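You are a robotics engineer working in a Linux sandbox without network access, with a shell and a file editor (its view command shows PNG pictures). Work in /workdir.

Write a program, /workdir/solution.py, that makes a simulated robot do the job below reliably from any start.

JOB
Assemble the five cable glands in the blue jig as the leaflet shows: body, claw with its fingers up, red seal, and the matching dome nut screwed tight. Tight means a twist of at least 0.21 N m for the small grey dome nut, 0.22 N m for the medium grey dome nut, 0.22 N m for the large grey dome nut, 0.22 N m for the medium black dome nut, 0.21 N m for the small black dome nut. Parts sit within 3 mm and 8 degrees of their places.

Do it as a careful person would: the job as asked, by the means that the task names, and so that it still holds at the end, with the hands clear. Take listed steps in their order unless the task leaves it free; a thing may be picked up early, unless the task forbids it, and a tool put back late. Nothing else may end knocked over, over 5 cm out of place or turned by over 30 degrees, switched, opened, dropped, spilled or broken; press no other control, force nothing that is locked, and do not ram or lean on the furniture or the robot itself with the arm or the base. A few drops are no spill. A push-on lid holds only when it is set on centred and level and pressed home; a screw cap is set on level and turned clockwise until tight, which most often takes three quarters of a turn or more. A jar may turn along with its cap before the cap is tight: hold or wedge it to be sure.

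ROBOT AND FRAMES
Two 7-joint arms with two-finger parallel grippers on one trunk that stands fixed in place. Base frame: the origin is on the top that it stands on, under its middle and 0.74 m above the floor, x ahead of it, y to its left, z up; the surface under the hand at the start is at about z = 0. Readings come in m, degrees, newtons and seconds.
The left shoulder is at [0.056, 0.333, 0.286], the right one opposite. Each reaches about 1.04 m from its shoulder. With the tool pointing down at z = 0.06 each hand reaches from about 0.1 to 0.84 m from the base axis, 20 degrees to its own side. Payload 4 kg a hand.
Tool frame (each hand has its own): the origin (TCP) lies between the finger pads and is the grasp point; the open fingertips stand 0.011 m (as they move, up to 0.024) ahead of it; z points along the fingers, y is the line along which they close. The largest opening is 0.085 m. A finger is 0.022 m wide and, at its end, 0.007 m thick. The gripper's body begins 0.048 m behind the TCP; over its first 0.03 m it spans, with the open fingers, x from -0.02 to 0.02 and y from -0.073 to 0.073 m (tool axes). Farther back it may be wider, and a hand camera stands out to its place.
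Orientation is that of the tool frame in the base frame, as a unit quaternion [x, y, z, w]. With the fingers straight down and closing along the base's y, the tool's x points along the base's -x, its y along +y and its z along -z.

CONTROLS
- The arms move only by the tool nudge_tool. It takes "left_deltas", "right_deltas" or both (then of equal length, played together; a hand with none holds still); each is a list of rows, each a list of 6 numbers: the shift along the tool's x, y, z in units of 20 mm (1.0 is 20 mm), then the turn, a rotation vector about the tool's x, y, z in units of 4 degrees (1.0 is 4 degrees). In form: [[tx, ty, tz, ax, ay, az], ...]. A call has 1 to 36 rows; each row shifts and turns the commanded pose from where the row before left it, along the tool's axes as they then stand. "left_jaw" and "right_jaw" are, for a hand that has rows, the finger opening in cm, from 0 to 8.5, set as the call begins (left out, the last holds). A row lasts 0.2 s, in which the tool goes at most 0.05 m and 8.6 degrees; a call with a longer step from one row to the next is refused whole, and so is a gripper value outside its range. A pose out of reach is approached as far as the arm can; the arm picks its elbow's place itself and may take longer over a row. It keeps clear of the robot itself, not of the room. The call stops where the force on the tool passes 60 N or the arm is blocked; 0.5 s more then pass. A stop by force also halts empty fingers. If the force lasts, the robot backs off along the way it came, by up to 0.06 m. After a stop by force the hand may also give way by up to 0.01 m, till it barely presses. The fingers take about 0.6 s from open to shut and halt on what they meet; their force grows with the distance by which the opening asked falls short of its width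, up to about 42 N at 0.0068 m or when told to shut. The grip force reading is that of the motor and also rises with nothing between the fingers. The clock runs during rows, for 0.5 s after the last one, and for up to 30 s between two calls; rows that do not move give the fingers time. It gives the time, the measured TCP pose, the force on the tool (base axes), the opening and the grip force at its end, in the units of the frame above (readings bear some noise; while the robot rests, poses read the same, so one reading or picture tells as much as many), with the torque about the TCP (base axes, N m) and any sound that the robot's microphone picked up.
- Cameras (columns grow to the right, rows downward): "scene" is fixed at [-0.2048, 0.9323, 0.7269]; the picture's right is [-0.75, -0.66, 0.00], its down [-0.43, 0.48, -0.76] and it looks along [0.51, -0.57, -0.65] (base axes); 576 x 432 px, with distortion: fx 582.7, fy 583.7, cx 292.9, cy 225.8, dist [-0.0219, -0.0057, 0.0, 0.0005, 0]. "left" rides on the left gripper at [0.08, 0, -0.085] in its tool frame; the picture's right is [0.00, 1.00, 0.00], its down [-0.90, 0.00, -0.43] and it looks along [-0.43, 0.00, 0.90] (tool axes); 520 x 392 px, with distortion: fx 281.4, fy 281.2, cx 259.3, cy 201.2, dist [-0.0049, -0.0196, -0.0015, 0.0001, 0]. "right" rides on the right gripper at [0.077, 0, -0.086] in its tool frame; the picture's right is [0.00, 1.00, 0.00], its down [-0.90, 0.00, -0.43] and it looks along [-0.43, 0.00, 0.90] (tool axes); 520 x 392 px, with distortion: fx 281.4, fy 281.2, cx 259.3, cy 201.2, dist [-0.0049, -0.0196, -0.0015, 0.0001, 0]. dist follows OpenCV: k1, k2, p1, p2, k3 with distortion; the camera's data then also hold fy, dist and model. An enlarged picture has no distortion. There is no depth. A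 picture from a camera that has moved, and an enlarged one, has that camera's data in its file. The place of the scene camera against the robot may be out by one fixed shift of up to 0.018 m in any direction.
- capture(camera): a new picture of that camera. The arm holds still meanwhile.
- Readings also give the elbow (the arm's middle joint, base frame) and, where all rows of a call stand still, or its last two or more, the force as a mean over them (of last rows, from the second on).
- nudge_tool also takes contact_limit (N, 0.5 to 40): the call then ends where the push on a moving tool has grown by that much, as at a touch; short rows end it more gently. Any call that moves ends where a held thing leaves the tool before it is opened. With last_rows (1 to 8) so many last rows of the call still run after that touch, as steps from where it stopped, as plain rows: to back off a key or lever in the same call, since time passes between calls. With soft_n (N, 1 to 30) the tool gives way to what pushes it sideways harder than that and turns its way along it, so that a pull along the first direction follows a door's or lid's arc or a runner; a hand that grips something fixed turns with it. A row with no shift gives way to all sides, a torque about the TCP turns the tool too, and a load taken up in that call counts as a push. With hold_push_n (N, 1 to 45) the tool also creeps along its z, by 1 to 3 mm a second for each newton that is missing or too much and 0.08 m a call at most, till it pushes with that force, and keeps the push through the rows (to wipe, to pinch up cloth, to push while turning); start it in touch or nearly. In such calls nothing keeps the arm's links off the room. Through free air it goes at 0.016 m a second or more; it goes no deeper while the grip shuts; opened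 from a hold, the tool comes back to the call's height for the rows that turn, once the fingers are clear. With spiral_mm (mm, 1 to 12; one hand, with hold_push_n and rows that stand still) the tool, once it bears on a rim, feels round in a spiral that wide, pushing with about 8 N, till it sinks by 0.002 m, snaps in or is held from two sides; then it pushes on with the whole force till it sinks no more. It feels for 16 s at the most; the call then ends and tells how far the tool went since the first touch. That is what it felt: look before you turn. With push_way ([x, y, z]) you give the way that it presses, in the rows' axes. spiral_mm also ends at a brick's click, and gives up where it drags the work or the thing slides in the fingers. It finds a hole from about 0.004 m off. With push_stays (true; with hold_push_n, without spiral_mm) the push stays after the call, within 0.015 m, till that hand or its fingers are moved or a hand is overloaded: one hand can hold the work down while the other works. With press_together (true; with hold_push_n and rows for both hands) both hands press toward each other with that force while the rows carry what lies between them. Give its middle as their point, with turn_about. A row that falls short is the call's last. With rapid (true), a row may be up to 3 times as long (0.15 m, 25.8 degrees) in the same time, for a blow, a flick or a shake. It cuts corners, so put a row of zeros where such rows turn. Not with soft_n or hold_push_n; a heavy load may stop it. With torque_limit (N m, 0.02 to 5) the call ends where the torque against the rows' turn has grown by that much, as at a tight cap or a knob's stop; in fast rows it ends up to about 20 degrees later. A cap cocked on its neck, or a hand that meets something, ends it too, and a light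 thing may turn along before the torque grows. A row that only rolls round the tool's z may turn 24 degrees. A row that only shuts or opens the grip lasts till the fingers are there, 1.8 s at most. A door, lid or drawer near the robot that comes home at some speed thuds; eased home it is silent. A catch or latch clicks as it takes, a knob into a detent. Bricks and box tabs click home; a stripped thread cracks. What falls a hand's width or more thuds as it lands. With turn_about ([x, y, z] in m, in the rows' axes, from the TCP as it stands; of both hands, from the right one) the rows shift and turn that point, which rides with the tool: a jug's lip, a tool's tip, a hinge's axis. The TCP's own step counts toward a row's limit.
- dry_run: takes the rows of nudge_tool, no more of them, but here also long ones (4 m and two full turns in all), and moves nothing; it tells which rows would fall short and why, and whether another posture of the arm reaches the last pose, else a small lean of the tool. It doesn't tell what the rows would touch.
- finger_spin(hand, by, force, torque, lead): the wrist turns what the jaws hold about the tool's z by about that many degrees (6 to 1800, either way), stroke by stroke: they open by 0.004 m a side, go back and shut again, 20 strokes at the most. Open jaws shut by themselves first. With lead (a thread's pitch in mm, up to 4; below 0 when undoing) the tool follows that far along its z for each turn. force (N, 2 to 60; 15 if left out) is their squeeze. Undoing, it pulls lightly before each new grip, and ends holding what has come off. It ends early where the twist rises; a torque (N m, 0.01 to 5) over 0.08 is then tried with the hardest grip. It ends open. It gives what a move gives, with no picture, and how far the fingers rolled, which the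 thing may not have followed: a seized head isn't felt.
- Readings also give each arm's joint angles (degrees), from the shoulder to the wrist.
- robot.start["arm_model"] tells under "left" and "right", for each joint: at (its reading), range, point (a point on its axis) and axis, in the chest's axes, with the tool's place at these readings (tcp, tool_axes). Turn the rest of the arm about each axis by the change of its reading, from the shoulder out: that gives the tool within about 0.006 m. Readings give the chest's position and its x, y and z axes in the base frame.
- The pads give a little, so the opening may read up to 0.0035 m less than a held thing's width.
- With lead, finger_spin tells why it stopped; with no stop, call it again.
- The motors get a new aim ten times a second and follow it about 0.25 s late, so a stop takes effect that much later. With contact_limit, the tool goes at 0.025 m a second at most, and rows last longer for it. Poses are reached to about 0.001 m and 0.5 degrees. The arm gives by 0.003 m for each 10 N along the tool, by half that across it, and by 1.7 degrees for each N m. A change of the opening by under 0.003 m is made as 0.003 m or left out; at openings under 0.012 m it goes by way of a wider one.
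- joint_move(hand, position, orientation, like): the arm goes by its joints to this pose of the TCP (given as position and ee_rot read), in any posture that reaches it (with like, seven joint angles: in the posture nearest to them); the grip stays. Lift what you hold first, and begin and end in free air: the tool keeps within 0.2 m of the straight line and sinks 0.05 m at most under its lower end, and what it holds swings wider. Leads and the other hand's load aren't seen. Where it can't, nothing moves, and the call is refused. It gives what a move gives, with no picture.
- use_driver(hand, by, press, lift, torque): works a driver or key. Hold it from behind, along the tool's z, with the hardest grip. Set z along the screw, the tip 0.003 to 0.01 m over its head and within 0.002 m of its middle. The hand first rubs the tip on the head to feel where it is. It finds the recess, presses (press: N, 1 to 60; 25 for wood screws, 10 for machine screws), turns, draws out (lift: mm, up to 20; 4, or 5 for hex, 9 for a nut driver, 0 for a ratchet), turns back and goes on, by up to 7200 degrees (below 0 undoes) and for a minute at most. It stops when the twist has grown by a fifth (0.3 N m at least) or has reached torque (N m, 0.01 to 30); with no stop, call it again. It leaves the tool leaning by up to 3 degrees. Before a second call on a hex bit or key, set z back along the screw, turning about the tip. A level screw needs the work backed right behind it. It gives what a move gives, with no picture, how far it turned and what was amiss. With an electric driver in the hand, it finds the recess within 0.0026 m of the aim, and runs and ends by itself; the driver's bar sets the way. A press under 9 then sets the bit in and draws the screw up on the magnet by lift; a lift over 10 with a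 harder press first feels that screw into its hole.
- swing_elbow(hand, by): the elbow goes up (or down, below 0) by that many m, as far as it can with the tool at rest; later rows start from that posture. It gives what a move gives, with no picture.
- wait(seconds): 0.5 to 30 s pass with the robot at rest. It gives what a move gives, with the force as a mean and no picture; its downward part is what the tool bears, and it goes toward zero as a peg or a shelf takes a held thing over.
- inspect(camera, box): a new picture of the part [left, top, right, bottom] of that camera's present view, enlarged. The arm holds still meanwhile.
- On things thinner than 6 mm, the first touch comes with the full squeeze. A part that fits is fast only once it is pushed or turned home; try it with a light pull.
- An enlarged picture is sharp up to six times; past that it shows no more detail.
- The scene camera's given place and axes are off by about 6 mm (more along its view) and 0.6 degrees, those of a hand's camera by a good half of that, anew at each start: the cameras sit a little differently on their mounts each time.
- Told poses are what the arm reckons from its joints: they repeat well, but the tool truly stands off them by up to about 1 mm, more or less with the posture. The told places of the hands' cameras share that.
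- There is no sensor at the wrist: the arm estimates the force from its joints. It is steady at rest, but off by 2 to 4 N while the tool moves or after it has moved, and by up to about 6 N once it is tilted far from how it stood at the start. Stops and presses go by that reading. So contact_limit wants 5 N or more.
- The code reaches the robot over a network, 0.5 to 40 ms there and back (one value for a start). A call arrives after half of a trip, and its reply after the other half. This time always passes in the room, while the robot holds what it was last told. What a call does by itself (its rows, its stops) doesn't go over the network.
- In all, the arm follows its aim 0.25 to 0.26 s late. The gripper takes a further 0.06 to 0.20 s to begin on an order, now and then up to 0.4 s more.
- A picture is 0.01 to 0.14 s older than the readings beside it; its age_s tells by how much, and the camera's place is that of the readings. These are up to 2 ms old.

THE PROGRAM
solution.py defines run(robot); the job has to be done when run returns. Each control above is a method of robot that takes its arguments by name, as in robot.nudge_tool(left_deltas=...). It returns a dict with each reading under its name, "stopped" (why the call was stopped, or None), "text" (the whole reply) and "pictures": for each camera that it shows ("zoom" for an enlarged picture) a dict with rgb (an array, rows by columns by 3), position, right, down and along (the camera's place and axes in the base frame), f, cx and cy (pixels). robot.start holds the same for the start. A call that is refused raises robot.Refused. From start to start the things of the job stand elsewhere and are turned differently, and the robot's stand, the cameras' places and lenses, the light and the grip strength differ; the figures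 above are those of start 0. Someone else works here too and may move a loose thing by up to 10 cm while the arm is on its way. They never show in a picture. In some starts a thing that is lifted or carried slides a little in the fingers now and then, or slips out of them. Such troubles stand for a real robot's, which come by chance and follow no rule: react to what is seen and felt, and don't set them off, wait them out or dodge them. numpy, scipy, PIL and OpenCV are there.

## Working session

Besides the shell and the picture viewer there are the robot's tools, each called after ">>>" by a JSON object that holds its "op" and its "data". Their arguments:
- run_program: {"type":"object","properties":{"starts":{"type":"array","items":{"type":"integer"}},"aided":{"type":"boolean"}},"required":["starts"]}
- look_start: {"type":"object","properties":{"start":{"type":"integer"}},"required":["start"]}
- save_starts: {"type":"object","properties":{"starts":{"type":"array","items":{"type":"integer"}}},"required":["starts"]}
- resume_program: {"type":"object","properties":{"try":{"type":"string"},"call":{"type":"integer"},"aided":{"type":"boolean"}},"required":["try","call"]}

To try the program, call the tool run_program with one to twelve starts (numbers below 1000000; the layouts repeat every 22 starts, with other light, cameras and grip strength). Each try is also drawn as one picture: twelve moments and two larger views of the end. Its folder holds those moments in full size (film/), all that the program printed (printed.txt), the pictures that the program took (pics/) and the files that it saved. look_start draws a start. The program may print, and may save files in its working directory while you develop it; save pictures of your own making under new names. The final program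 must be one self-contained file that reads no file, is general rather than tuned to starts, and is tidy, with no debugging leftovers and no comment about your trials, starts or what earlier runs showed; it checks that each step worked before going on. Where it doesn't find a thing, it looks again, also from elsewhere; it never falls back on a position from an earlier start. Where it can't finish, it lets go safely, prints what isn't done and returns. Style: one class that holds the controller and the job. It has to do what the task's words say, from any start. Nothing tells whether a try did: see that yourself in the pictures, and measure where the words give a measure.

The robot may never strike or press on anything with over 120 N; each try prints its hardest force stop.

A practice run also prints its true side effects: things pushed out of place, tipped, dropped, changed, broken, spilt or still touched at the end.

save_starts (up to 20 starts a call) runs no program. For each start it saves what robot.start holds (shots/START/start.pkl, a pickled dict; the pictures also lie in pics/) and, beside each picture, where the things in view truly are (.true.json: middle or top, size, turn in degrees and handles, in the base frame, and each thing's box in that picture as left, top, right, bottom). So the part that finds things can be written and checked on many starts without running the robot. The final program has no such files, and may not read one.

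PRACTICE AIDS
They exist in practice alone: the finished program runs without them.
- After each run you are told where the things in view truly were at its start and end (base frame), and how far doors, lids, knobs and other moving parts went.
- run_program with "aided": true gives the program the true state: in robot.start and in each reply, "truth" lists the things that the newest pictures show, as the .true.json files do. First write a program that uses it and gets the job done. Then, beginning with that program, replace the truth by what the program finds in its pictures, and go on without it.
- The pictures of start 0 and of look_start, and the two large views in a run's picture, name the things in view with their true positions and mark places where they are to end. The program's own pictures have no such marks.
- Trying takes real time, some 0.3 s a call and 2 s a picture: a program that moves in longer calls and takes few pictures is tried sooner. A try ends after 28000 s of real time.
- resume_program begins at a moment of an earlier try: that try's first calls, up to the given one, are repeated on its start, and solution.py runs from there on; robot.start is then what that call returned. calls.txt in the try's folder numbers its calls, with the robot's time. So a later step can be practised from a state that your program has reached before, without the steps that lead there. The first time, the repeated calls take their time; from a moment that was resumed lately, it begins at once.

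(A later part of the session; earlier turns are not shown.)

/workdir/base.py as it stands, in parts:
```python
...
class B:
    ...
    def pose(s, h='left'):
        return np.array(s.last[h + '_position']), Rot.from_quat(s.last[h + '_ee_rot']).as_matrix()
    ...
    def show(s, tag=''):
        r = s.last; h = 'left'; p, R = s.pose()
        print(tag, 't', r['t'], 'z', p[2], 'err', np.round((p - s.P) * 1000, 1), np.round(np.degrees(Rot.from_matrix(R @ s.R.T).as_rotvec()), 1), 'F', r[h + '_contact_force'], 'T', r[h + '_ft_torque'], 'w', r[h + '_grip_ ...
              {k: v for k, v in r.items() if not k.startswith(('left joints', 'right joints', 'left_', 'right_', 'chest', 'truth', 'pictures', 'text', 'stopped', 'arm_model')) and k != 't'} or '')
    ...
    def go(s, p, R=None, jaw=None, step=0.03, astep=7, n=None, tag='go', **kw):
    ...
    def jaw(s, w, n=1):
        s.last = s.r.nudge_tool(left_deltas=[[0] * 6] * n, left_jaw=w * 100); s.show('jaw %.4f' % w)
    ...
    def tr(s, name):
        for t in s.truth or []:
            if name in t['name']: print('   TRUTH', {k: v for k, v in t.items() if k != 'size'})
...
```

```bash
cd /workdir; ls; cat base.py; echo ------; cat exp.py; echo -----; cat vis.py; nproc; free -g
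```

```text
base.py
cam4.npy
exp.py
mont.py
pics
runs
scenecams.pkl
shots
solution.py
start0
t1.py
t2.py
t3.py
t4.py
t5.py
t6.py
t7.py
t8.py
t9.py
vis.py
import numpy as np, pickle, time, cv2
from scipy.spatial.transform import Rotation as Rot

def ori(yaw, lean=0.0):
    c, s = np.cos(np.radians(yaw)), np.sin(np.radians(yaw))
    return np.array([[c, s, 0], [s, -c, 0], [0, 0, -1.0]]) @ Rot.from_rotvec([0, np.radians(lean), 0]).as_matrix()

def ext(w):
    return 0.011 + np.sqrt(0.0575**2 - (0.037 - (0.085 - w) / 2)**2) - 0.044

class B:
    def __init__(s, robot):
        s.r = robot; s.last = robot.start; s.truth = None
        s.model = pickle.load(open('/workdir/shots/4/start.pkl','rb'))['arm_model']['left'] if 'arm_model' not in s.last else s.last['arm_model']['left']
        if 'left_position' not in s.last: s.last = robot.wait(seconds=0.5)
        s.chest = np.array(s.last['chest position'])
        s.P, s.R = s.pose()
    def fk(s, q):
        m = s.model; R = np.eye(3); t = np.zeros(3); pts = []; ax = []
        for i in range(7):
            a = np.array(m['axis'][i]); a = a / np.linalg.norm(a); c = np.array(m['point'][i]) + s.chest
            pts.append(R @ c + t); ax.append(R @ a)
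            E = cv2.Rodrigues(a * np.radians(q[i] - m['at'][i]))[0]
            t = R @ (c - E @ c) + t; R = R @ E
        return R @ (np.array(m['tcp']) + s.chest) + t, R @ np.array(m['tool_axes']).T, np.array(pts), np.array(ax)
    def ik(s, p, R):
        W = p - 0.3095 * R[:, 2] - [0.06, 0.33, 0.2857]
        r = np.hypot(*W[:2]); d = np.clip(np.linalg.norm(W), 0.2, 0.73)
        q4 = np.pi - np.arccos((0.4208**2 + 0.3143**2 - d * d) / (2 * 0.4208 * 0.3143))
        q2 = np.arctan2(r, W[2]) - np.arctan2(0.3143 * np.sin(q4), 0.4208 + 0.3143 * np.cos(q4))
        psi = np.arctan2(W[1], W[0])
        A = Rot.from_euler('ZY', [psi, q2 + q4]).as_matrix().T @ R
        a, b_, c = Rot.from_matrix(A).as_euler('ZYZ')
        q = np.degrees([-psi, q2, 0, q4, a, b_, c + np.pi]); q[6] = (q[6] + 180) % 360 - 180
        q0 = q.copy()
        for _ in range(8):
            pp, RR, pts, ax = s.fk(q)
            e = np.r_[p - pp, Rot.from_matrix(R @ RR.T).as_rotvec() * 0.3]
            if np.linalg.norm(e) < 1e-4: break
            J = np.vstack([np.cross(ax, pp - pts).T, ax.T * 0.3]); J[:, 2] = 0
            q += np.degrees(J.T @ np.linalg.solve(J @ J.T + 1e-5 * np.eye(6), e))
        return q, np.linalg.norm(e), q0
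    def pose(s, h='left'):
        return np.array(s.last[h + '_position']), Rot.from_quat(s.last[h + '_ee_rot']).as_matrix()
    def rows(s, p1, R1, step=0.03, astep=7, n=None):
        p0, R0 = s.P, s.R
        rv = Rot.from_matrix(R0.T @ R1).as_rotvec()
        n = n or max(1, int(np.ceil(max(np.linalg.norm(p1 - p0) / step, np.degrees(np.linalg.norm(rv)) / astep))))
        return [[float(v) for v in [*((R0 @ Rot.from_rotvec(rv * i / n).as_matrix()).T @ (p1 - p0) / n / 0.02), *(np.degrees(rv) / n / 4)]] for i in range(n)]
    def show(s, tag=''):
        r = s.last; h = 'left'; p, R = s.pose()
        print(tag, 't', r['t'], 'z', p[2], 'err', np.round((p - s.P) * 1000, 1), np.round(np.degrees(Rot.from_matrix(R @ s.R.T).as_rotvec()), 1), 'F', r[h + '_contact_force'], 'T', r[h + '_ft_torque'], 'w', r[h + '_grip_width'], 'g', r[h + '_gripper_force'], 'J', np.round(r[h + '_joint angles']).astype(int).tolist(), r['stopped'] or '',
              {k: v for k, v in r.items() if not k.startswith(('left joints', 'right joints', 'left_', 'right_', 'chest', 'truth', 'pictures', 'text', 'stopped', 'arm_model')) and k != 't'} or '')
    def park(s):
        s.last = s.r.joint_move(hand='right', position=[0.37, -0.33, 0.35], orientation=Rot.from_matrix(ori(90)).as_quat().tolist(), like=[0, 0, 0, 95, 0, 85, 90])
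        print('park', s.last['right_position'], s.last['right_joint angles'], s.last['t'])
    def jm(s, p, R):
        p = np.array(p, float); q, e, q0 = s.ik(p, R)
        s.last = s.r.joint_move(hand='left', position=p.tolist(), orientation=Rot.from_matrix(R).as_quat().tolist(), like=q.tolist())
        s.P, s.R = p, R
        s.show('jm %s like %s' % (np.round(p, 3), np.round(q).astype(int).tolist()))
    def go(s, p, R=None, jaw=None, step=0.03, astep=7, n=None, tag='go', **kw):
        p = np.array(p, float); R = s.R if R is None else R
        a = {'left_deltas': s.rows(p, R, step, astep, n)}
        if jaw is not None: a['left_jaw'] = jaw * 100
        s.last = s.r.nudge_tool(**a, **kw)
        if s.last['stopped']:
            d = p - s.P; d /= max(np.linalg.norm(d), 1e-9); s.P = s.P + d * ((s.pose()[0] - s.P) @ d)
        else: s.P, s.R = p, R
        s.show(tag + ' ' + str(np.round(p, 4)))
    def jaw(s, w, n=1):
        s.last = s.r.nudge_tool(left_deltas=[[0] * 6] * n, left_jaw=w * 100); s.show('jaw %.4f' % w)
    def zoom(s, P, half, h='left'):
        p, R = s.pose(h)
        c = R.T @ (np.array(P) - p) - np.array([0.08, 0, -0.085])
        x, y, z = c[1], c @ [-0.903, 0, -0.43], c @ [-0.43, 0, 0.903]
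        u, v = 259.3 + 281.4 * x / z, 201.2 + 281.4 * y / z
        hw = max(281.4 * half / z, 44); hh = hw * 392 / 520
        u = np.clip(u, hw, 520 - hw); v = np.clip(v, hh, 392 - hh)
        r = s.r.inspect(camera=h, box=[int(u - hw), int(v - hh), int(u + hw), int(v + hh)])
        s.truth = r.get('truth')
        return r['pictures']['zoom']
    def tr(s, name):
        for t in s.truth or []:
            if name in t['name']: print('   TRUTH', {k: v for k, v in t.items() if k != 'size'})
    def pick(s, c, tip, w, yaw=90, lean=0, squeeze=0.003, gap=0.012):
        p, R = s.over(c, tip, w, yaw, lean)
        s.jm(p + [0, 0, 0.08], R)
        s.go(p, R, jaw=w + gap, step=0.02)
        s.jaw(max(w - squeeze, 0))
        s.go(p + [0, 0, 0.08], R)
        s.zoom(s.pose()[0] + R[:, 2] * 0.025, 0.04)
    def over(s, c, tip, w, yaw=90, lean=0):
        R = ori(yaw, lean); z = R[:, 2]
        return np.array([c[0], c[1], tip]) - z * ext(w), R
------
def run(robot):
    b = B(robot); K = (0.2918, 0.4725)
    b.P[:2] = K; b.R = ori(60)
    def turn(deg, n, dz=0, **kw):
        b.last = robot.nudge_tool(left_deltas=[[0, 0, dz / n / 0.02, 0, 0, deg / n / 4]] * n, **kw)
        b.P[2] = b.pose()[0][2]; b.R = b.pose()[1]
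        b.show('turn %s' % deg); b.truth = b.last.get('truth'); b.tr('medium grey dome')
    for i in range(3): turn(60, 5, hold_push_n=5, torque_limit=0.3)
    for k in range(3):
        b.jaw(0.058); turn(-300, 15); b.jaw(0.036)
        for i in range(5):
            turn(60, 5, hold_push_n=5, torque_limit=0.3)
            if b.last['stopped']: break
        if b.last['stopped']: break
    b.zoom([*K, 0.04], 0.045); b.tr('medium grey dome'); b.tr('medium grey gland')
    for i in range(10): turn(3, 1)
-----
import json, numpy as np, cv2
from PIL import Image
def load(f):
    p=json.load(open(f.replace('.png','.json')))
    for k in ('position','right','down','along','dist'):
        if k in p: p[k]=np.array(p[k],float)
    p['rgb']=np.array(Image.open(f).convert('RGB'))
    return p
def proj(p,P):
    c=(np.asarray(P)-p['position'])@np.array([p['right'],p['down'],p['along']]).T
    n=c[...,:2]/c[...,2:]
    if 'dist' in p:
        r2=(n**2).sum(-1,keepdims=True); d=p['dist']; n=n*(1+d[0]*r2+d[1]*r2**2)
    return n*[p['f'],p.get('fy',p['f'])]+[p['cx'],p['cy']]
def back(p,uv,z):
    uv=np.asarray(uv,float)
    d=((uv[...,:1]-p['cx'])/p['f'])*p['right']+((uv[...,1:]-p['cy'])/p.get('fy',p['f']))*p['down']+p['along']
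    return p['position']+d*((z-p['position'][2])/d[...,2:])
def ortho(p,c,z,half,res):
    g=np.arange(-half,half+res/2,res)
    X,Y=np.meshgrid(c[0]-g,c[1]-g,indexing='ij')
    uv=proj(p,np.stack([X,Y,X*0+z],-1)).astype('f')
    return cv2.remap(p['rgb'],uv[...,0],uv[...,1],cv2.INTER_CUBIC)
def elev(p,c,half,z0,z1,res,off=0):
    """vertical plane through c (shifted toward the camera by off), facing the camera"""
    d=p['position'][:2]-c[:2]; d/=np.linalg.norm(d); s=np.array([-d[1],d[0]])
    U,Z=np.meshgrid(np.arange(-half,half,res),np.arange(z1,z0,-res))
    P=np.stack([c[0]+d[0]*off+U*s[0],c[1]+d[1]*off+U*s[1],Z],-1)
    uv=proj(p,P).astype('f')
    return cv2.remap(p['rgb'],uv[...,0],uv[...,1],cv2.INTER_CUBIC)
def circ(c,z,r,n=90):
    a=np.linspace(0,2*np.pi,n,endpoint=False); return np.stack([c[0]+r*np.cos(a),c[1]+r*np.sin(a),a*0+z],-1)
def hexa(c,z,ap,yaw,n=12):
    a=np.radians(yaw+30+60*np.arange(7)); V=np.stack([c[0]+ap/np.cos(np.pi/6)*np.cos(a),c[1]+ap/np.cos(np.pi/6)*np.sin(a),a*0+z],-1)
    t=np.linspace(0,1,n,endpoint=False)[:,None]
    return np.vstack([V[i]*(1-t)+V[i+1]*t for i in range(6)])
def draw(p,curves,s=2,gain=1.0):
    im=cv2.resize(np.clip(p['rgb']*gain,0,255).astype('u1'),None,fx=s,fy=s,interpolation=cv2.INTER_CUBIC)
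    cols=[(0,255,0),(255,255,0),(0,255,255),(255,0,255),(255,128,0),(80,80,255),(255,255,255),(255,0,0)]
    for i,C in enumerate(curves):
        for u in (proj(p,C)+0.5)*s-0.5: cv2.circle(im,(int(round(u[0])),int(round(u[1]))),1,cols[i%8],-1)
    return im
2
               total        used        free      shared  buff/cache   available
Mem:               3           0           3           0           0           3
Swap:              0           0           0
```

```bash
cd /workdir; ls runs; ls runs/010_start0; tail -5 runs/010_start0/calls.txt | cut -c1-300; tail -30 runs/010_start0/printed.txt | cut -c1-250
```

```text
003_start4
004_start4
005_start4
006_start4
007_start4
008_start4
009_start0
010_start0
calls.txt
film
film.png
pics
printed.txt
solution.py
94 139.2 s nudge_tool
95 140.0 s nudge_tool
96 140.7 s nudge_tool
97 141.4 s nudge_tool
98 142.2 s nudge_tool
turn 60 t 128.6 z 0.0528 err [ 0.5 -0.2  0. ] [0. 0. 0.] F [-1.6, -1.0, 3.4] T [-0.02, -0.19, 0.03] w 0.042 g 24.4 J [-3, 29, 38, 139, -47, 24, 21]  
   TRUTH {'name': 'medium grey dome nut', 'centre': [0.292, 0.472, 0.042], 'yaw': -30.0, 'tilt': 0, 'foot_top_z': [0.03, 0.054]}
turn 60 t 130.7 z 0.0525 err [ 0.2 -0.4  0. ] [0. 0. 0.] F [-1.7, -0.7, 5.1] T [-0.02, -0.08, 0.04] w 0.042 g 25.0 J [-17, 27, 19, 138, -28, 18, 62]  
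   TRUTH {'name': 'medium grey dome nut', 'centre': [0.292, 0.472, 0.042], 'yaw': -90.0, 'tilt': 0, 'foot_top_z': [0.029, 0.054]}
turn 60 t 132.7 z 0.0523 err [ 0.2 -0.4  0. ] [0. 0. 0.] F [-0.5, -0.3, 3.7] T [0.01, 0.0, 0.08] w 0.042 g 24.8 J [-30, 26, 3, 138, -5, 16, 97]  
   TRUTH {'name': 'medium grey dome nut', 'centre': [0.292, 0.472, 0.042], 'yaw': -150.0, 'tilt': 0, 'foot_top_z': [0.029, 0.054]}
turn 60 t 134.8 z 0.0521 err [ 0.3 -0.3  0. ] [0. 0. 0.] F [1.5, -3.4, 2.8] T [-0.11, -0.18, 0.04] w 0.042 g 24.5 J [-42, 27, -13, 138, 19, 17, 132]  
   TRUTH {'name': 'medium grey dome nut', 'centre': [0.292, 0.472, 0.041], 'yaw': 150.0, 'tilt': 0, 'foot_top_z': [0.029, 0.054]}
   TRUTH {'name': 'medium grey dome nut', 'centre': [0.292, 0.472, 0.041], 'yaw': 150.0, 'tilt': 0, 'foot_top_z': [0.029, 0.054]}
   TRUTH {'name': 'medium grey gland body', 'centre': [0.292, 0.472, 0.021], 'yaw': -152.0, 'tilt': 0, 'foot_top_z': [0.006, 0.036]}
turn 3 t 135.6 z 0.0521 err [ 0.4 -0.4  0. ] [0. 0. 0.] F [0.1, -2.7, 3.5] T [-0.18, -0.22, 0.06] w 0.042 g 24.5 J [-42, 27, -13, 138, 21, 17, 134]  
   TRUTH {'name': 'medium grey dome nut', 'centre': [0.292, 0.472, 0.041], 'yaw': 147.0, 'tilt': 0, 'foot_top_z': [0.029, 0.054]}
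turn 3 t 136.3 z 0.0521 err [ 0.3 -0.3  0. ] [0. 0. 0.] F [-0.4, -1.9, 3.8] T [-0.19, -0.19, 0.0] w 0.042 g 24.4 J [-43, 27, -14, 138, 22, 17, 135]  
   TRUTH {'name': 'medium grey dome nut', 'centre': [0.292, 0.472, 0.041], 'yaw': 144.0, 'tilt': 0, 'foot_top_z': [0.029, 0.054]}
turn 3 t 137.0 z 0.052 err [ 0.4 -0.4  0. ] [0. 0. 0.] F [0.5, -3.1, 4.5] T [-0.1, -0.04, 0.11] w 0.042 g 24.4 J [-44, 27, -15, 137, 23, 17, 137]  
   TRUTH {'name': 'medium grey dome nut', 'centre': [0.292, 0.472, 0.041], 'yaw': 141.0, 'tilt': 0, 'foot_top_z': [0.029, 0.054]}
turn 3 t 137.8 z 0.0521 err [ 0.3 -0.3  0. ] [0. 0. 0.] F [0.3, -3.2, 4.1] T [-0.01, -0.01, 0.17] w 0.042 g 24.4 J [-44, 27, -16, 137, 24, 17, 139]  
   TRUTH {'name': 'medium grey dome nut', 'centre': [0.292, 0.472, 0.041], 'yaw': 138.0, 'tilt': 0, 'foot_top_z': [0.029, 0.054]}
turn 3 t 138.5 z 0.052 err [ 0.4 -0.4  0. ] [0. 0. 0.] F [-0.1, -2.5, 3.3] T [-0.12, -0.07, 0.08] w 0.042 g 24.1 J [-45, 28, -16, 137, 25, 18, 140]  
   TRUTH {'name': 'medium grey dome nut', 'centre': [0.292, 0.472, 0.041], 'yaw': 135.0, 'tilt': 0, 'foot_top_z': [0.029, 0.053]}
turn 3 t 139.2 z 0.052 err [ 0.4 -0.3  0. ] [0. 0. 0.] F [0.3, -3.4, 3.4] T [0.0, -0.05, -0.02] w 0.042 g 24.4 J [-46, 28, -18, 137, 26, 18, 143]  
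   TRUTH {'name': 'medium grey dome nut', 'centre': [0.292, 0.472, 0.041], 'yaw': 132.0, 'tilt': 0, 'foot_top_z': [0.029, 0.054]}
turn 3 t 140.0 z 0.052 err [ 0.5 -0.5  0. ] [0. 0. 0.] F [-0.1, -3.2, 2.8] T [-0.21, -0.2, 0.09] w 0.042 g 24.3 J [-46, 28, -18, 137, 28, 18, 144]  
   TRUTH {'name': 'medium grey dome nut', 'centre': [0.292, 0.472, 0.041], 'yaw': 129.0, 'tilt': 0, 'foot_top_z': [0.029, 0.053]}
turn 3 t 140.7 z 0.052 err [ 0.4 -0.4  0. ] [0. 0. 0.] F [-0.2, -2.5, 3.0] T [-0.06, -0.04, 0.15] w 0.042 g 24.9 J [-47, 28, -19, 137, 29, 18, 146]  
   TRUTH {'name': 'medium grey dome nut', 'centre': [0.292, 0.472, 0.041], 'yaw': 126.0, 'tilt': 0, 'foot_top_z': [0.029, 0.054]}
turn 3 t 141.4 z 0.052 err [ 0.5 -0.5  0. ] [0. 0. 0.] F [-0.8, -3.6, 4.0] T [-0.11, -0.28, 0.12] w 0.042 g 24.6 J [-47, 28, -20, 137, 30, 18, 148]  
   TRUTH {'name': 'medium grey dome nut', 'centre': [0.292, 0.472, 0.041], 'yaw': 123.0, 'tilt': 0, 'foot_top_z': [0.029, 0.053]}
turn 3 t 142.2 z 0.052 err [ 0.4 -0.4  0. ] [0. 0. 0.] F [-0.4, -2.4, 3.9] T [-0.06, -0.13, 0.14] w 0.042 g 24.8 J [-48, 28, -21, 137, 31, 19, 150]  
   TRUTH {'name': 'medium grey dome nut', 'centre': [0.292, 0.472, 0.041], 'yaw': 120.0, 'tilt': 0, 'foot_top_z': [0.029, 0.053]}
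```

```bash
cd /workdir; cat > exp.py <<'EOF'
def run(robot):
    b = B(robot); K = (0.2918, 0.4725)
    b.P[:2] = K
    b.jaw(0.058)
    b.last = robot.nudge_tool(left_deltas=[[0,0,0,0,0,-150/8/4]]*8); b.show('back')
    for i in range(4):
        t=time.time()
        b.last = robot.finger_spin(hand='left', by=360, force=15, torque=0.35, lead=1.5)
        b.show('spin'); print(time.time()-t, b.last['text'][:600])
        b.truth = b.last.get('truth'); b.tr('medium grey dome'); b.tr('medium grey gland')
        if b.last['stopped']: break
EOF
cat base.py exp.py > solution.py
```

```text
(no output)
```

View /workdir/start0/pics/000_scene.png

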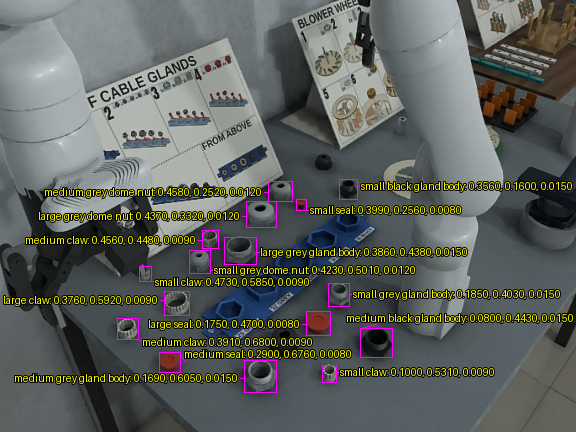

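>>> {"op": "resume_program", "data": {"try": "010_start0", "call": 98, "aided": true}}

```text
start 0: the program ran to its end; ended at 177 s after 3 calls; force stops 0; side effects: none; picture: runs/011_start0/film.png
truly, at the start (base frame, m): small grey gland body middle [0.185, 0.403, 0.015], turned 48.0 degrees; small claw middle [0.1, 0.531, 0.009], turned -14.0 degrees; medium grey gland body middle [0.169, 0.605, 0.015], turned -150.0 degrees; medium claw middle [0.456, 0.448, 0.009], turned 67.0 degrees; large grey gland body middle [0.386, 0.438, 0.015], turned -180.0 degrees; large claw middle [0.376, 0.592, 0.009], turned 58.0 degrees; large seal middle [0.175, 0.47, 0.008], turned -10.0 degrees; medium black gland body middle [0.08, 0.443, 0.015], turned -177.0 degrees; medium claw middle [0.391, 0.68, 0.009], turned -180.0 degrees; medium seal middle [0.29, 0.676, 0.008], turned 175.0 degrees; small black gland body middle [0.356, 0.16, 0.015], turned 173.0 degrees; small claw middle [0.473, 0.585, 0.009], turned 82.0 degrees; small seal middle [0.399, 0.256, 0.008], turned 162.0 degrees; small grey dome nut middle [0.423, 0.501, 0.012], turned -88.0 degrees; medium grey dome nut middle [0.458, 0.252, 0.012], turned -168.0 degrees; large grey dome nut middle [0.437, 0.332, 0.012], turned -177.0 degrees
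truly, at the end (base frame, m): small grey gland body middle [0.185, 0.403, 0.015], turned 48.0 degrees; small claw middle [0.1, 0.531, 0.009], turned -14.0 degrees; medium grey gland body middle [0.292, 0.472, 0.021], turned -150.0 degrees; medium claw middle [0.456, 0.448, 0.009], turned 67.0 degrees; large grey gland body middle [0.386, 0.438, 0.015], turned -180.0 degrees; large claw middle [0.376, 0.592, 0.009], turned 58.0 degrees; large seal middle [0.175, 0.47, 0.008], turned -10.0 degrees; medium black gland body middle [0.08, 0.443, 0.015], turned -177.0 degrees; medium seal middle [0.292, 0.472, 0.04], turned 169.0 degrees; small black gland body middle [0.356, 0.16, 0.015], turned 173.0 degrees; small claw middle [0.473, 0.585, 0.009], turned 82.0 degrees; small seal middle [0.399, 0.256, 0.008], turned 162.0 degrees; small grey dome nut middle [0.423, 0.501, 0.012], turned -88.0 degrees; medium grey dome nut middle [0.292, 0.472, 0.04], turned 121.0 degrees; large grey dome nut middle [0.437, 0.332, 0.012], turned -177.0 degrees; medium black dome nut middle [0.189, 0.531, 0.012], turned -82.0 degrees
jaw 0.0580 t 143.3 z 0.0508 err [-0.1  0.6 -1.3] [0. 0. 0.] F [-0.6, -0.6, 1.2] T [0.0, -0.1, 0.11] w 0.058 g 0.1 J [-48, 28, -20, 137, 31, 18, 150]  
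back t 145.7 z 0.0507 err [ 0.3  0.2 -1.4] [ -0.    0.2 150.1] F [-0.7, 0.2, -0.4] T [-0.12, -0.18, -0.07] w 0.058 g 0.1 J [-19, 27, 16, 138, -24, 17, 57]  
spin t 176.6 z 0.0498 err [ 0.7 -0.7 -2.3] [ 0.3  0.1 30.2] F [-0.9, -2.0, 0.7] T [0.18, -0.24, 0.08] w 0.0712 g 0.0 J [-49, 29, -23, 137, 36, 19, 114] the twist at the wrist rose to the torque asked for {'fingers rolled': 325.0, 'strokes': 4}
38.9780216217041 t: 176.6
left_position: [0.2925, 0.4718, 0.0498]
left_ee_rot: [-0.502, 0.865, 0.002, 0.001]
left_contact_force: [-0.9, -2.0, 0.7]
left_mean force: [-0.84, -2.08, 0.81]
left_ft_torque: [0.18, -0.24, 0.08]
left_grip_width: 0.0712
left_gripper_force: 0.0
left_joint angles: [-48.6, 28.9, -22.6, 137.3, 35.7, 19.0, 114.2]
left_elbow: [0.188, 0.4848, 0.655]
right_position: [0.3695, -0.3299, 0.3503]
right_ee_rot: [0.706, 0.708, -0.001, 0.001]
right_contact_force: [0.9, -0.5, 0.0]
right_mean force: [0.85, -0.44, -0.04]
right_ft_torque: [0.11, 0.1, 0.03]
right_grip_width: 0.0852
right_gripper_force: 0.0
   TRUTH {'name': 'medium grey dome nut', 'centre': [0.292, 0.472, 0.04], 'yaw': 121.0, 'tilt': 0, 'foot_top_z': [0.027, 0.052]}
   TRUTH {'name': 'medium grey gland body', 'centre': [0.292, 0.472, 0.021], 'yaw': -150.0, 'tilt': 0, 'foot_top_z': [0.006, 0.036]}
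```

```bash
cd /workdir; cat > exp.py <<'EOF'
def run(robot):
    b = B(robot); K = (0.2918, 0.4725)
    b.P[:2] = K
    def tz(n=4):
        v=[robot.wait(seconds=0.5) for _ in range(n)]
        return [r['left_ft_torque'][2] for r in v]
    print('rest', tz(8))
    b.jaw(0.058)
    b.last = robot.nudge_tool(left_deltas=[[0,0,0,0,0,-24/4]]*12+[[0,0,0,0,0,-12/4]]); b.show('back')
    b.jaw(0.034)
    b.last = robot.nudge_tool(left_deltas=[[0,0,0,0,0,24/4]]*10, hold_push_n=5, torque_limit=0.3); b.show('fwd')
    b.truth = b.last.get('truth'); b.tr('medium grey dome')
    b.jaw(0.058)
    b.last = robot.nudge_tool(left_deltas=[[0,0,0,0,0,-24/4]]*10); b.show('back')
    b.jaw(0.0)
    a=1350
    for i in range(24):
        d = 10
        b.last = robot.nudge_tool(left_deltas=[[0,0,1.5*d/360/20,0,0,d/4]]); a+=d
        tr=[t for t in b.last['truth'] if 'medium grey dome' in t['name'] or 'medium grey gland' in t['name']]
        v=[b.last['left_ft_torque'][2]]+tz(3)
        R=b.pose()[1]
        print(a, 'yaw %.1f'%np.degrees(np.arctan2(R[1,0],R[0,0])), v, '%.2f'%np.mean(v), b.last['left_contact_force'], b.last['left_grip_width'], b.last['left_gripper_force'], [(t['yaw'],t['foot_top_z']) for t in tr], b.last['stopped'], b.last.get('sound'), [k for k in b.last if 'heard' in k or 'sound' in k or 'micro' in k])
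EOF
cat base.py exp.py > solution.py
```

```text
(no output)
```

>>> {"op": "resume_program", "data": {"try": "010_start0", "call": 98, "aided": true}}

```text
start 0: the program ran to its end; ended at 265 s after 111 calls; force stops 0; side effects: cg body2 is still touched; cg nut2 is still touched; picture: runs/012_start0/film.png
truly, at the start (base frame, m): small grey gland body middle [0.185, 0.403, 0.015], turned 48.0 degrees; small claw middle [0.1, 0.531, 0.009], turned -14.0 degrees; medium grey gland body middle [0.169, 0.605, 0.015], turned -150.0 degrees; medium claw middle [0.456, 0.448, 0.009], turned 67.0 degrees; large grey gland body middle [0.386, 0.438, 0.015], turned -180.0 degrees; large claw middle [0.376, 0.592, 0.009], turned 58.0 degrees; large seal middle [0.175, 0.47, 0.008], turned -10.0 degrees; medium black gland body middle [0.08, 0.443, 0.015], turned -177.0 degrees; medium claw middle [0.391, 0.68, 0.009], turned -180.0 degrees; medium seal middle [0.29, 0.676, 0.008], turned 175.0 degrees; small black gland body middle [0.356, 0.16, 0.015], turned 173.0 degrees; small claw middle [0.473, 0.585, 0.009], turned 82.0 degrees; small seal middle [0.399, 0.256, 0.008], turned 162.0 degrees; small grey dome nut middle [0.423, 0.501, 0.012], turned -88.0 degrees; medium grey dome nut middle [0.458, 0.252, 0.012], turned -168.0 degrees; large grey dome nut middle [0.437, 0.332, 0.012], turned -177.0 degrees
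truly, at the end (base frame, m): small grey gland body middle [0.185, 0.403, 0.015], turned 48.0 degrees; small claw middle [0.1, 0.531, 0.009], turned -14.0 degrees; medium grey gland body middle [0.292, 0.471, 0.026], turned -156.0 degrees; medium claw middle [0.456, 0.448, 0.009], turned 67.0 degrees; large grey gland body middle [0.386, 0.438, 0.015], turned -180.0 degrees; large claw middle [0.376, 0.592, 0.009], turned 58.0 degrees; large seal middle [0.175, 0.47, 0.008], turned -10.0 degrees; medium black gland body middle [0.08, 0.443, 0.015], turned -177.0 degrees; medium seal middle [0.293, 0.465, 0.044], turned 160.0 degrees; small black gland body middle [0.356, 0.16, 0.015], turned 173.0 degrees; small claw middle [0.473, 0.585, 0.009], turned 82.0 degrees; small grey dome nut middle [0.423, 0.501, 0.012], turned -88.0 degrees; medium grey dome nut middle [0.292, 0.464, 0.043], turned 44.0 degrees; medium black dome nut middle [0.189, 0.531, 0.012], turned -82.0 degrees; small black dome nut middle [0.461, 0.111, 0.012], turned -117.0 degrees; leaflet middle [0.6, 0.406, 0.133], turned -90.0 degrees
 None None []
1420 yaw 80.2 [-0.02, -0.04, -0.03, -0.03] -0.03 [0.1, -1.1, -0.1] 0.042 41.8 [(-152.0, [0.006, 0.037]), (170.0, [0.027, 0.053])] None None []
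1430 yaw 70.0 [0.0, -0.01, 0.0, 0.0] -0.00 [-0.4, -1.3, -0.5] 0.042 41.2 [(-152.0, [0.006, 0.036]), (160.0, [0.027, 0.052])] None None []
1440 yaw 60.1 [0.05, 0.04, 0.04, 0.05] 0.04 [1.0, -1.6, 0.5] 0.042 41.5 [(-153.0, [0.006, 0.036]), (150.0, [0.027, 0.052])] None None []
1450 yaw 50.2 [0.12, 0.1, 0.1, 0.1] 0.11 [-0.2, -0.9, 0.9] 0.042 41.7 [(-153.0, [0.006, 0.036]), (140.0, [0.027, 0.052])] None None []
1460 yaw 40.7 [0.37, 0.29, 0.25, 0.22] 0.28 [-0.3, -0.8, -1.1] 0.042 41.6 [(-153.0, [0.006, 0.036]), (131.0, [0.027, 0.052])] None None []
1470 yaw 30.9 [0.46, 0.33, 0.29, 0.25] 0.33 [0.3, -1.9, -0.4] 0.042 41.4 [(-153.0, [0.006, 0.036]), (121.0, [0.027, 0.052])] None None []
1480 yaw 20.9 [0.63, 0.52, 0.47, 0.43] 0.51 [2.1, -0.8, 1.6] 0.042 41.7 [(-153.0, [0.006, 0.036]), (111.0, [0.027, 0.052])] None None []
1490 yaw 11.7 [0.85, 0.7, 0.63, 0.55] 0.68 [0.4, -1.4, -0.1] 0.042 41.9 [(-154.0, [0.006, 0.036]), (102.0, [0.027, 0.052])] None None []
1500 yaw 2.1 [1.14, 0.98, 0.89, 0.83] 0.96 [-0.1, -2.1, -0.4] 0.042 41.7 [(-154.0, [0.006, 0.036]), (92.0, [0.027, 0.052])] None None []
1510 yaw -7.7 [1.37, 1.14, 1.05, 0.97] 1.13 [1.0, -1.5, 1.0] 0.042 41.7 [(-154.0, [0.006, 0.036]), (83.0, [0.027, 0.052])] None None []
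1520 yaw -17.4 [1.68, 1.51, 1.39, 1.29] 1.47 [1.5, -3.2, 1.7] 0.0424 41.8 [(-154.0, [0.006, 0.036]), (74.0, [0.027, 0.052])] None None []
1530 yaw -26.7 [1.79, 1.62, 1.5, 1.39] 1.57 [1.3, -3.2, 1.9] 0.0424 42.0 [(-154.0, [0.006, 0.036]), (65.0, [0.027, 0.052])] None None []
1540 yaw -36.5 [1.82, 1.7, 1.58, 1.47] 1.64 [1.6, -2.7, 0.7] 0.0424 41.7 [(-155.0, [0.006, 0.036]), (55.0, [0.027, 0.052])] None None []
1550 yaw -47.2 [1.45, 1.37, 1.3, 1.24] 1.34 [-3.1, 1.9, -1.8] 0.0444 41.1 [(-154.0, [0.006, 0.036]), (49.0, [0.027, 0.052])] None None []
1560 yaw -57.5 [1.26, 1.19, 1.14, 1.07] 1.17 [-8.5, 7.0, -1.0] 0.0468 41.4 [(-154.0, [0.006, 0.036]), (48.0, [0.027, 0.052])] None None []
1570 yaw -67.2 [1.23, 1.17, 1.1, 1.06] 1.14 [-10.1, 12.5, -1.1] 0.048 42.0 [(-154.0, [0.006, 0.037]), (48.0, [0.027, 0.053])] None None []
1580 yaw -80.3 [-0.06, -0.05, -0.04, -0.05] -0.05 [-3.7, 7.8, 2.2] 0.0476 41.3 [(-151.0, [0.002, 0.047]), (50.0, [0.022, 0.063])] None None []
1590 yaw -90.2 [0.19, 0.19, 0.19, 0.19] 0.19 [-3.3, 3.2, -0.2] 0.0464 39.0 [(-157.0, [0.001, 0.051]), (44.0, [0.02, 0.066])] None None []
```

```bash
cd /workdir; head -16 runs/012_start0/printed.txt | cut -c1-260; cat runs/012_start0/calls.txt | sed -n 98,116p
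```

```text
rest [0.14, 0.14, 0.14, 0.14, 0.14, 0.14, 0.14, 0.14]
jaw 0.0580 t 151.7 z 0.0508 err [ 0.   0.3 -1.3] [0. 0. 0.] F [-0.6, -1.1, 0.5] T [0.15, -0.13, 0.08] w 0.058 g 0.1 J [-48, 28, -20, 137, 31, 18, 150]  
back t 155.9 z 0.0508 err [-0.1 -0.2 -1.3] [  0.1   0.3 -59.8] F [-0.1, -0.5, -1.1] T [0.04, 0.0, 0.02] w 0.058 g 0.2 J [18, 47, 74, 139, -67, 49, -43]  
jaw 0.0340 t 157.5 z 0.0507 err [-0.2 -0.1 -1.4] [  0.1   0.3 -59.8] F [0.3, -0.6, -0.6] T [0.04, 0.06, -0.01] w 0.042 g 40.7 J [17, 47, 74, 139, -67, 49, -43]  
fwd t 165.5 z 0.0497 err [ 0.5 -0.8 -2.4] [-0.2 -0.  60.1] F [-0.3, -1.2, 1.6] T [-0.33, -0.16, -0.02] w 0.042 g 41.6 J [-26, 26, 8, 138, -14, 16, 136]  
   TRUTH {'name': 'medium grey dome nut', 'centre': [0.292, 0.472, 0.04], 'yaw': -120.0, 'tilt': 0, 'foot_top_z': [0.028, 0.053]}
jaw 0.0580 t 166.4 z 0.0486 err [-0.4 -0.2 -3.5] [-0.2 -0.  60.1] F [-1.4, -0.2, -0.5] T [-0.15, -0.26, -0.09] w 0.0576 g 0.0 J [-26, 27, 8, 138, -14, 15, 137]  
back t 170.2 z 0.0485 err [ 0.2  0.3 -3.6] [  0.4   0.1 -59.8] F [-1.3, -0.5, -0.3] T [0.07, -0.13, 0.06] w 0.0576 g 0.0 J [21, 62, 90, 140, -72, 68, -35]  
jaw 0.0000 t 171.6 z 0.0485 err [ 0.3 -0.1 -3.6] [  0.3   0.  -59.9] F [-0.6, -0.6, 0.7] T [0.03, 0.06, 0.04] w 0.042 g 41.8 J [21, 62, 89, 140, -72, 68, -35]  
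1360 yaw 140.2 [0.06, 0.05, 0.07, 0.08] 0.07 [-0.7, -1.6, 0.2] 0.042 41.6 [(-152.0, [0.006, 0.037]), (-130.0, [0.028, 0.053])] None None []
1370 yaw 129.9 [-0.05, -0.06, -0.05, -0.06] -0.06 [0.1, 0.1, -0.1] 0.042 42.0 [(-152.0, [0.006, 0.037]), (-140.0, [0.028, 0.053])] None None []
1380 yaw 120.1 [-0.03, -0.02, -0.01, -0.02] -0.02 [0.6, -1.7, -0.5] 0.042 42.1 [(-152.0, [0.006, 0.037]), (-150.0, [0.028, 0.053])] None None []
1390 yaw 110.0 [0.05, 0.06, 0.06, 0.06] 0.06 [1.4, -2.1, -0.8] 0.042 41.7 [(-152.0, [0.006, 0.036]), (-160.0, [0.028, 0.053])] None None []
1400 yaw 99.8 [0.03, 0.0, -0.01, 0.0] 0.00 [0.5, -2.5, -0.2] 0.042 41.4 [(-152.0, [0.006, 0.036]), (-170.0, [0.027, 0.053])] None None []
1410 yaw 90.0 [0.2, 0.2, 0.21, 0.21] 0.20 [1.9, -3.1, 0.2] 0.042 41.2 [(-152.0, [0.006, 0.036]), (-180.0, [0.028, 0.053])] None None []
1420 yaw 80.2 [-0.02, -0.04, -0.03, -0.03] -0.03 [0.1, -1.1, -0.1] 0.042 41.8 [(-152.0, [0.006, 0.037]), (170.0, [0.027, 0.053])] None None []
98 142.2 s nudge_tool
99 143.2 s wait
100 144.2 s wait
101 145.2 s wait
102 146.3 s wait
103 147.3 s wait
104 148.3 s wait
105 149.4 s wait
106 150.4 s wait
107 151.7 s nudge_tool
108 155.9 s nudge_tool
109 157.5 s nudge_tool
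110 165.5 s nudge_tool
111 166.4 s nudge_tool
112 170.2 s nudge_tool
113 171.6 s nudge_tool
114 172.3 s nudge_tool
115 173.3 s wait
116 174.4 s wait
```

```bash
cd /workdir; cat > exp.py <<'EOF'
def run(robot):
    import os
    b = B(robot)
    t0=time.time(); print('begin', t0 % 10000, os.getpid())
    for i in range(4): b.go(b.P+[0,0,0.02*(-1)**i], n=20)
    t1=time.time(); print('moves', t1-t0, b.last['t'])
    for i in range(3): robot.capture(camera='left')
    t2=time.time(); print('pics', t2-t1)
    for i in range(3): robot.inspect(camera='left', box=[100,100,300,250])
    t3=time.time(); print('zooms', t3-t2, t3 % 10000, robot.wait(seconds=0.5)['t'])
EOF
cat base.py exp.py > solution.py
```

```text
(no output)
```

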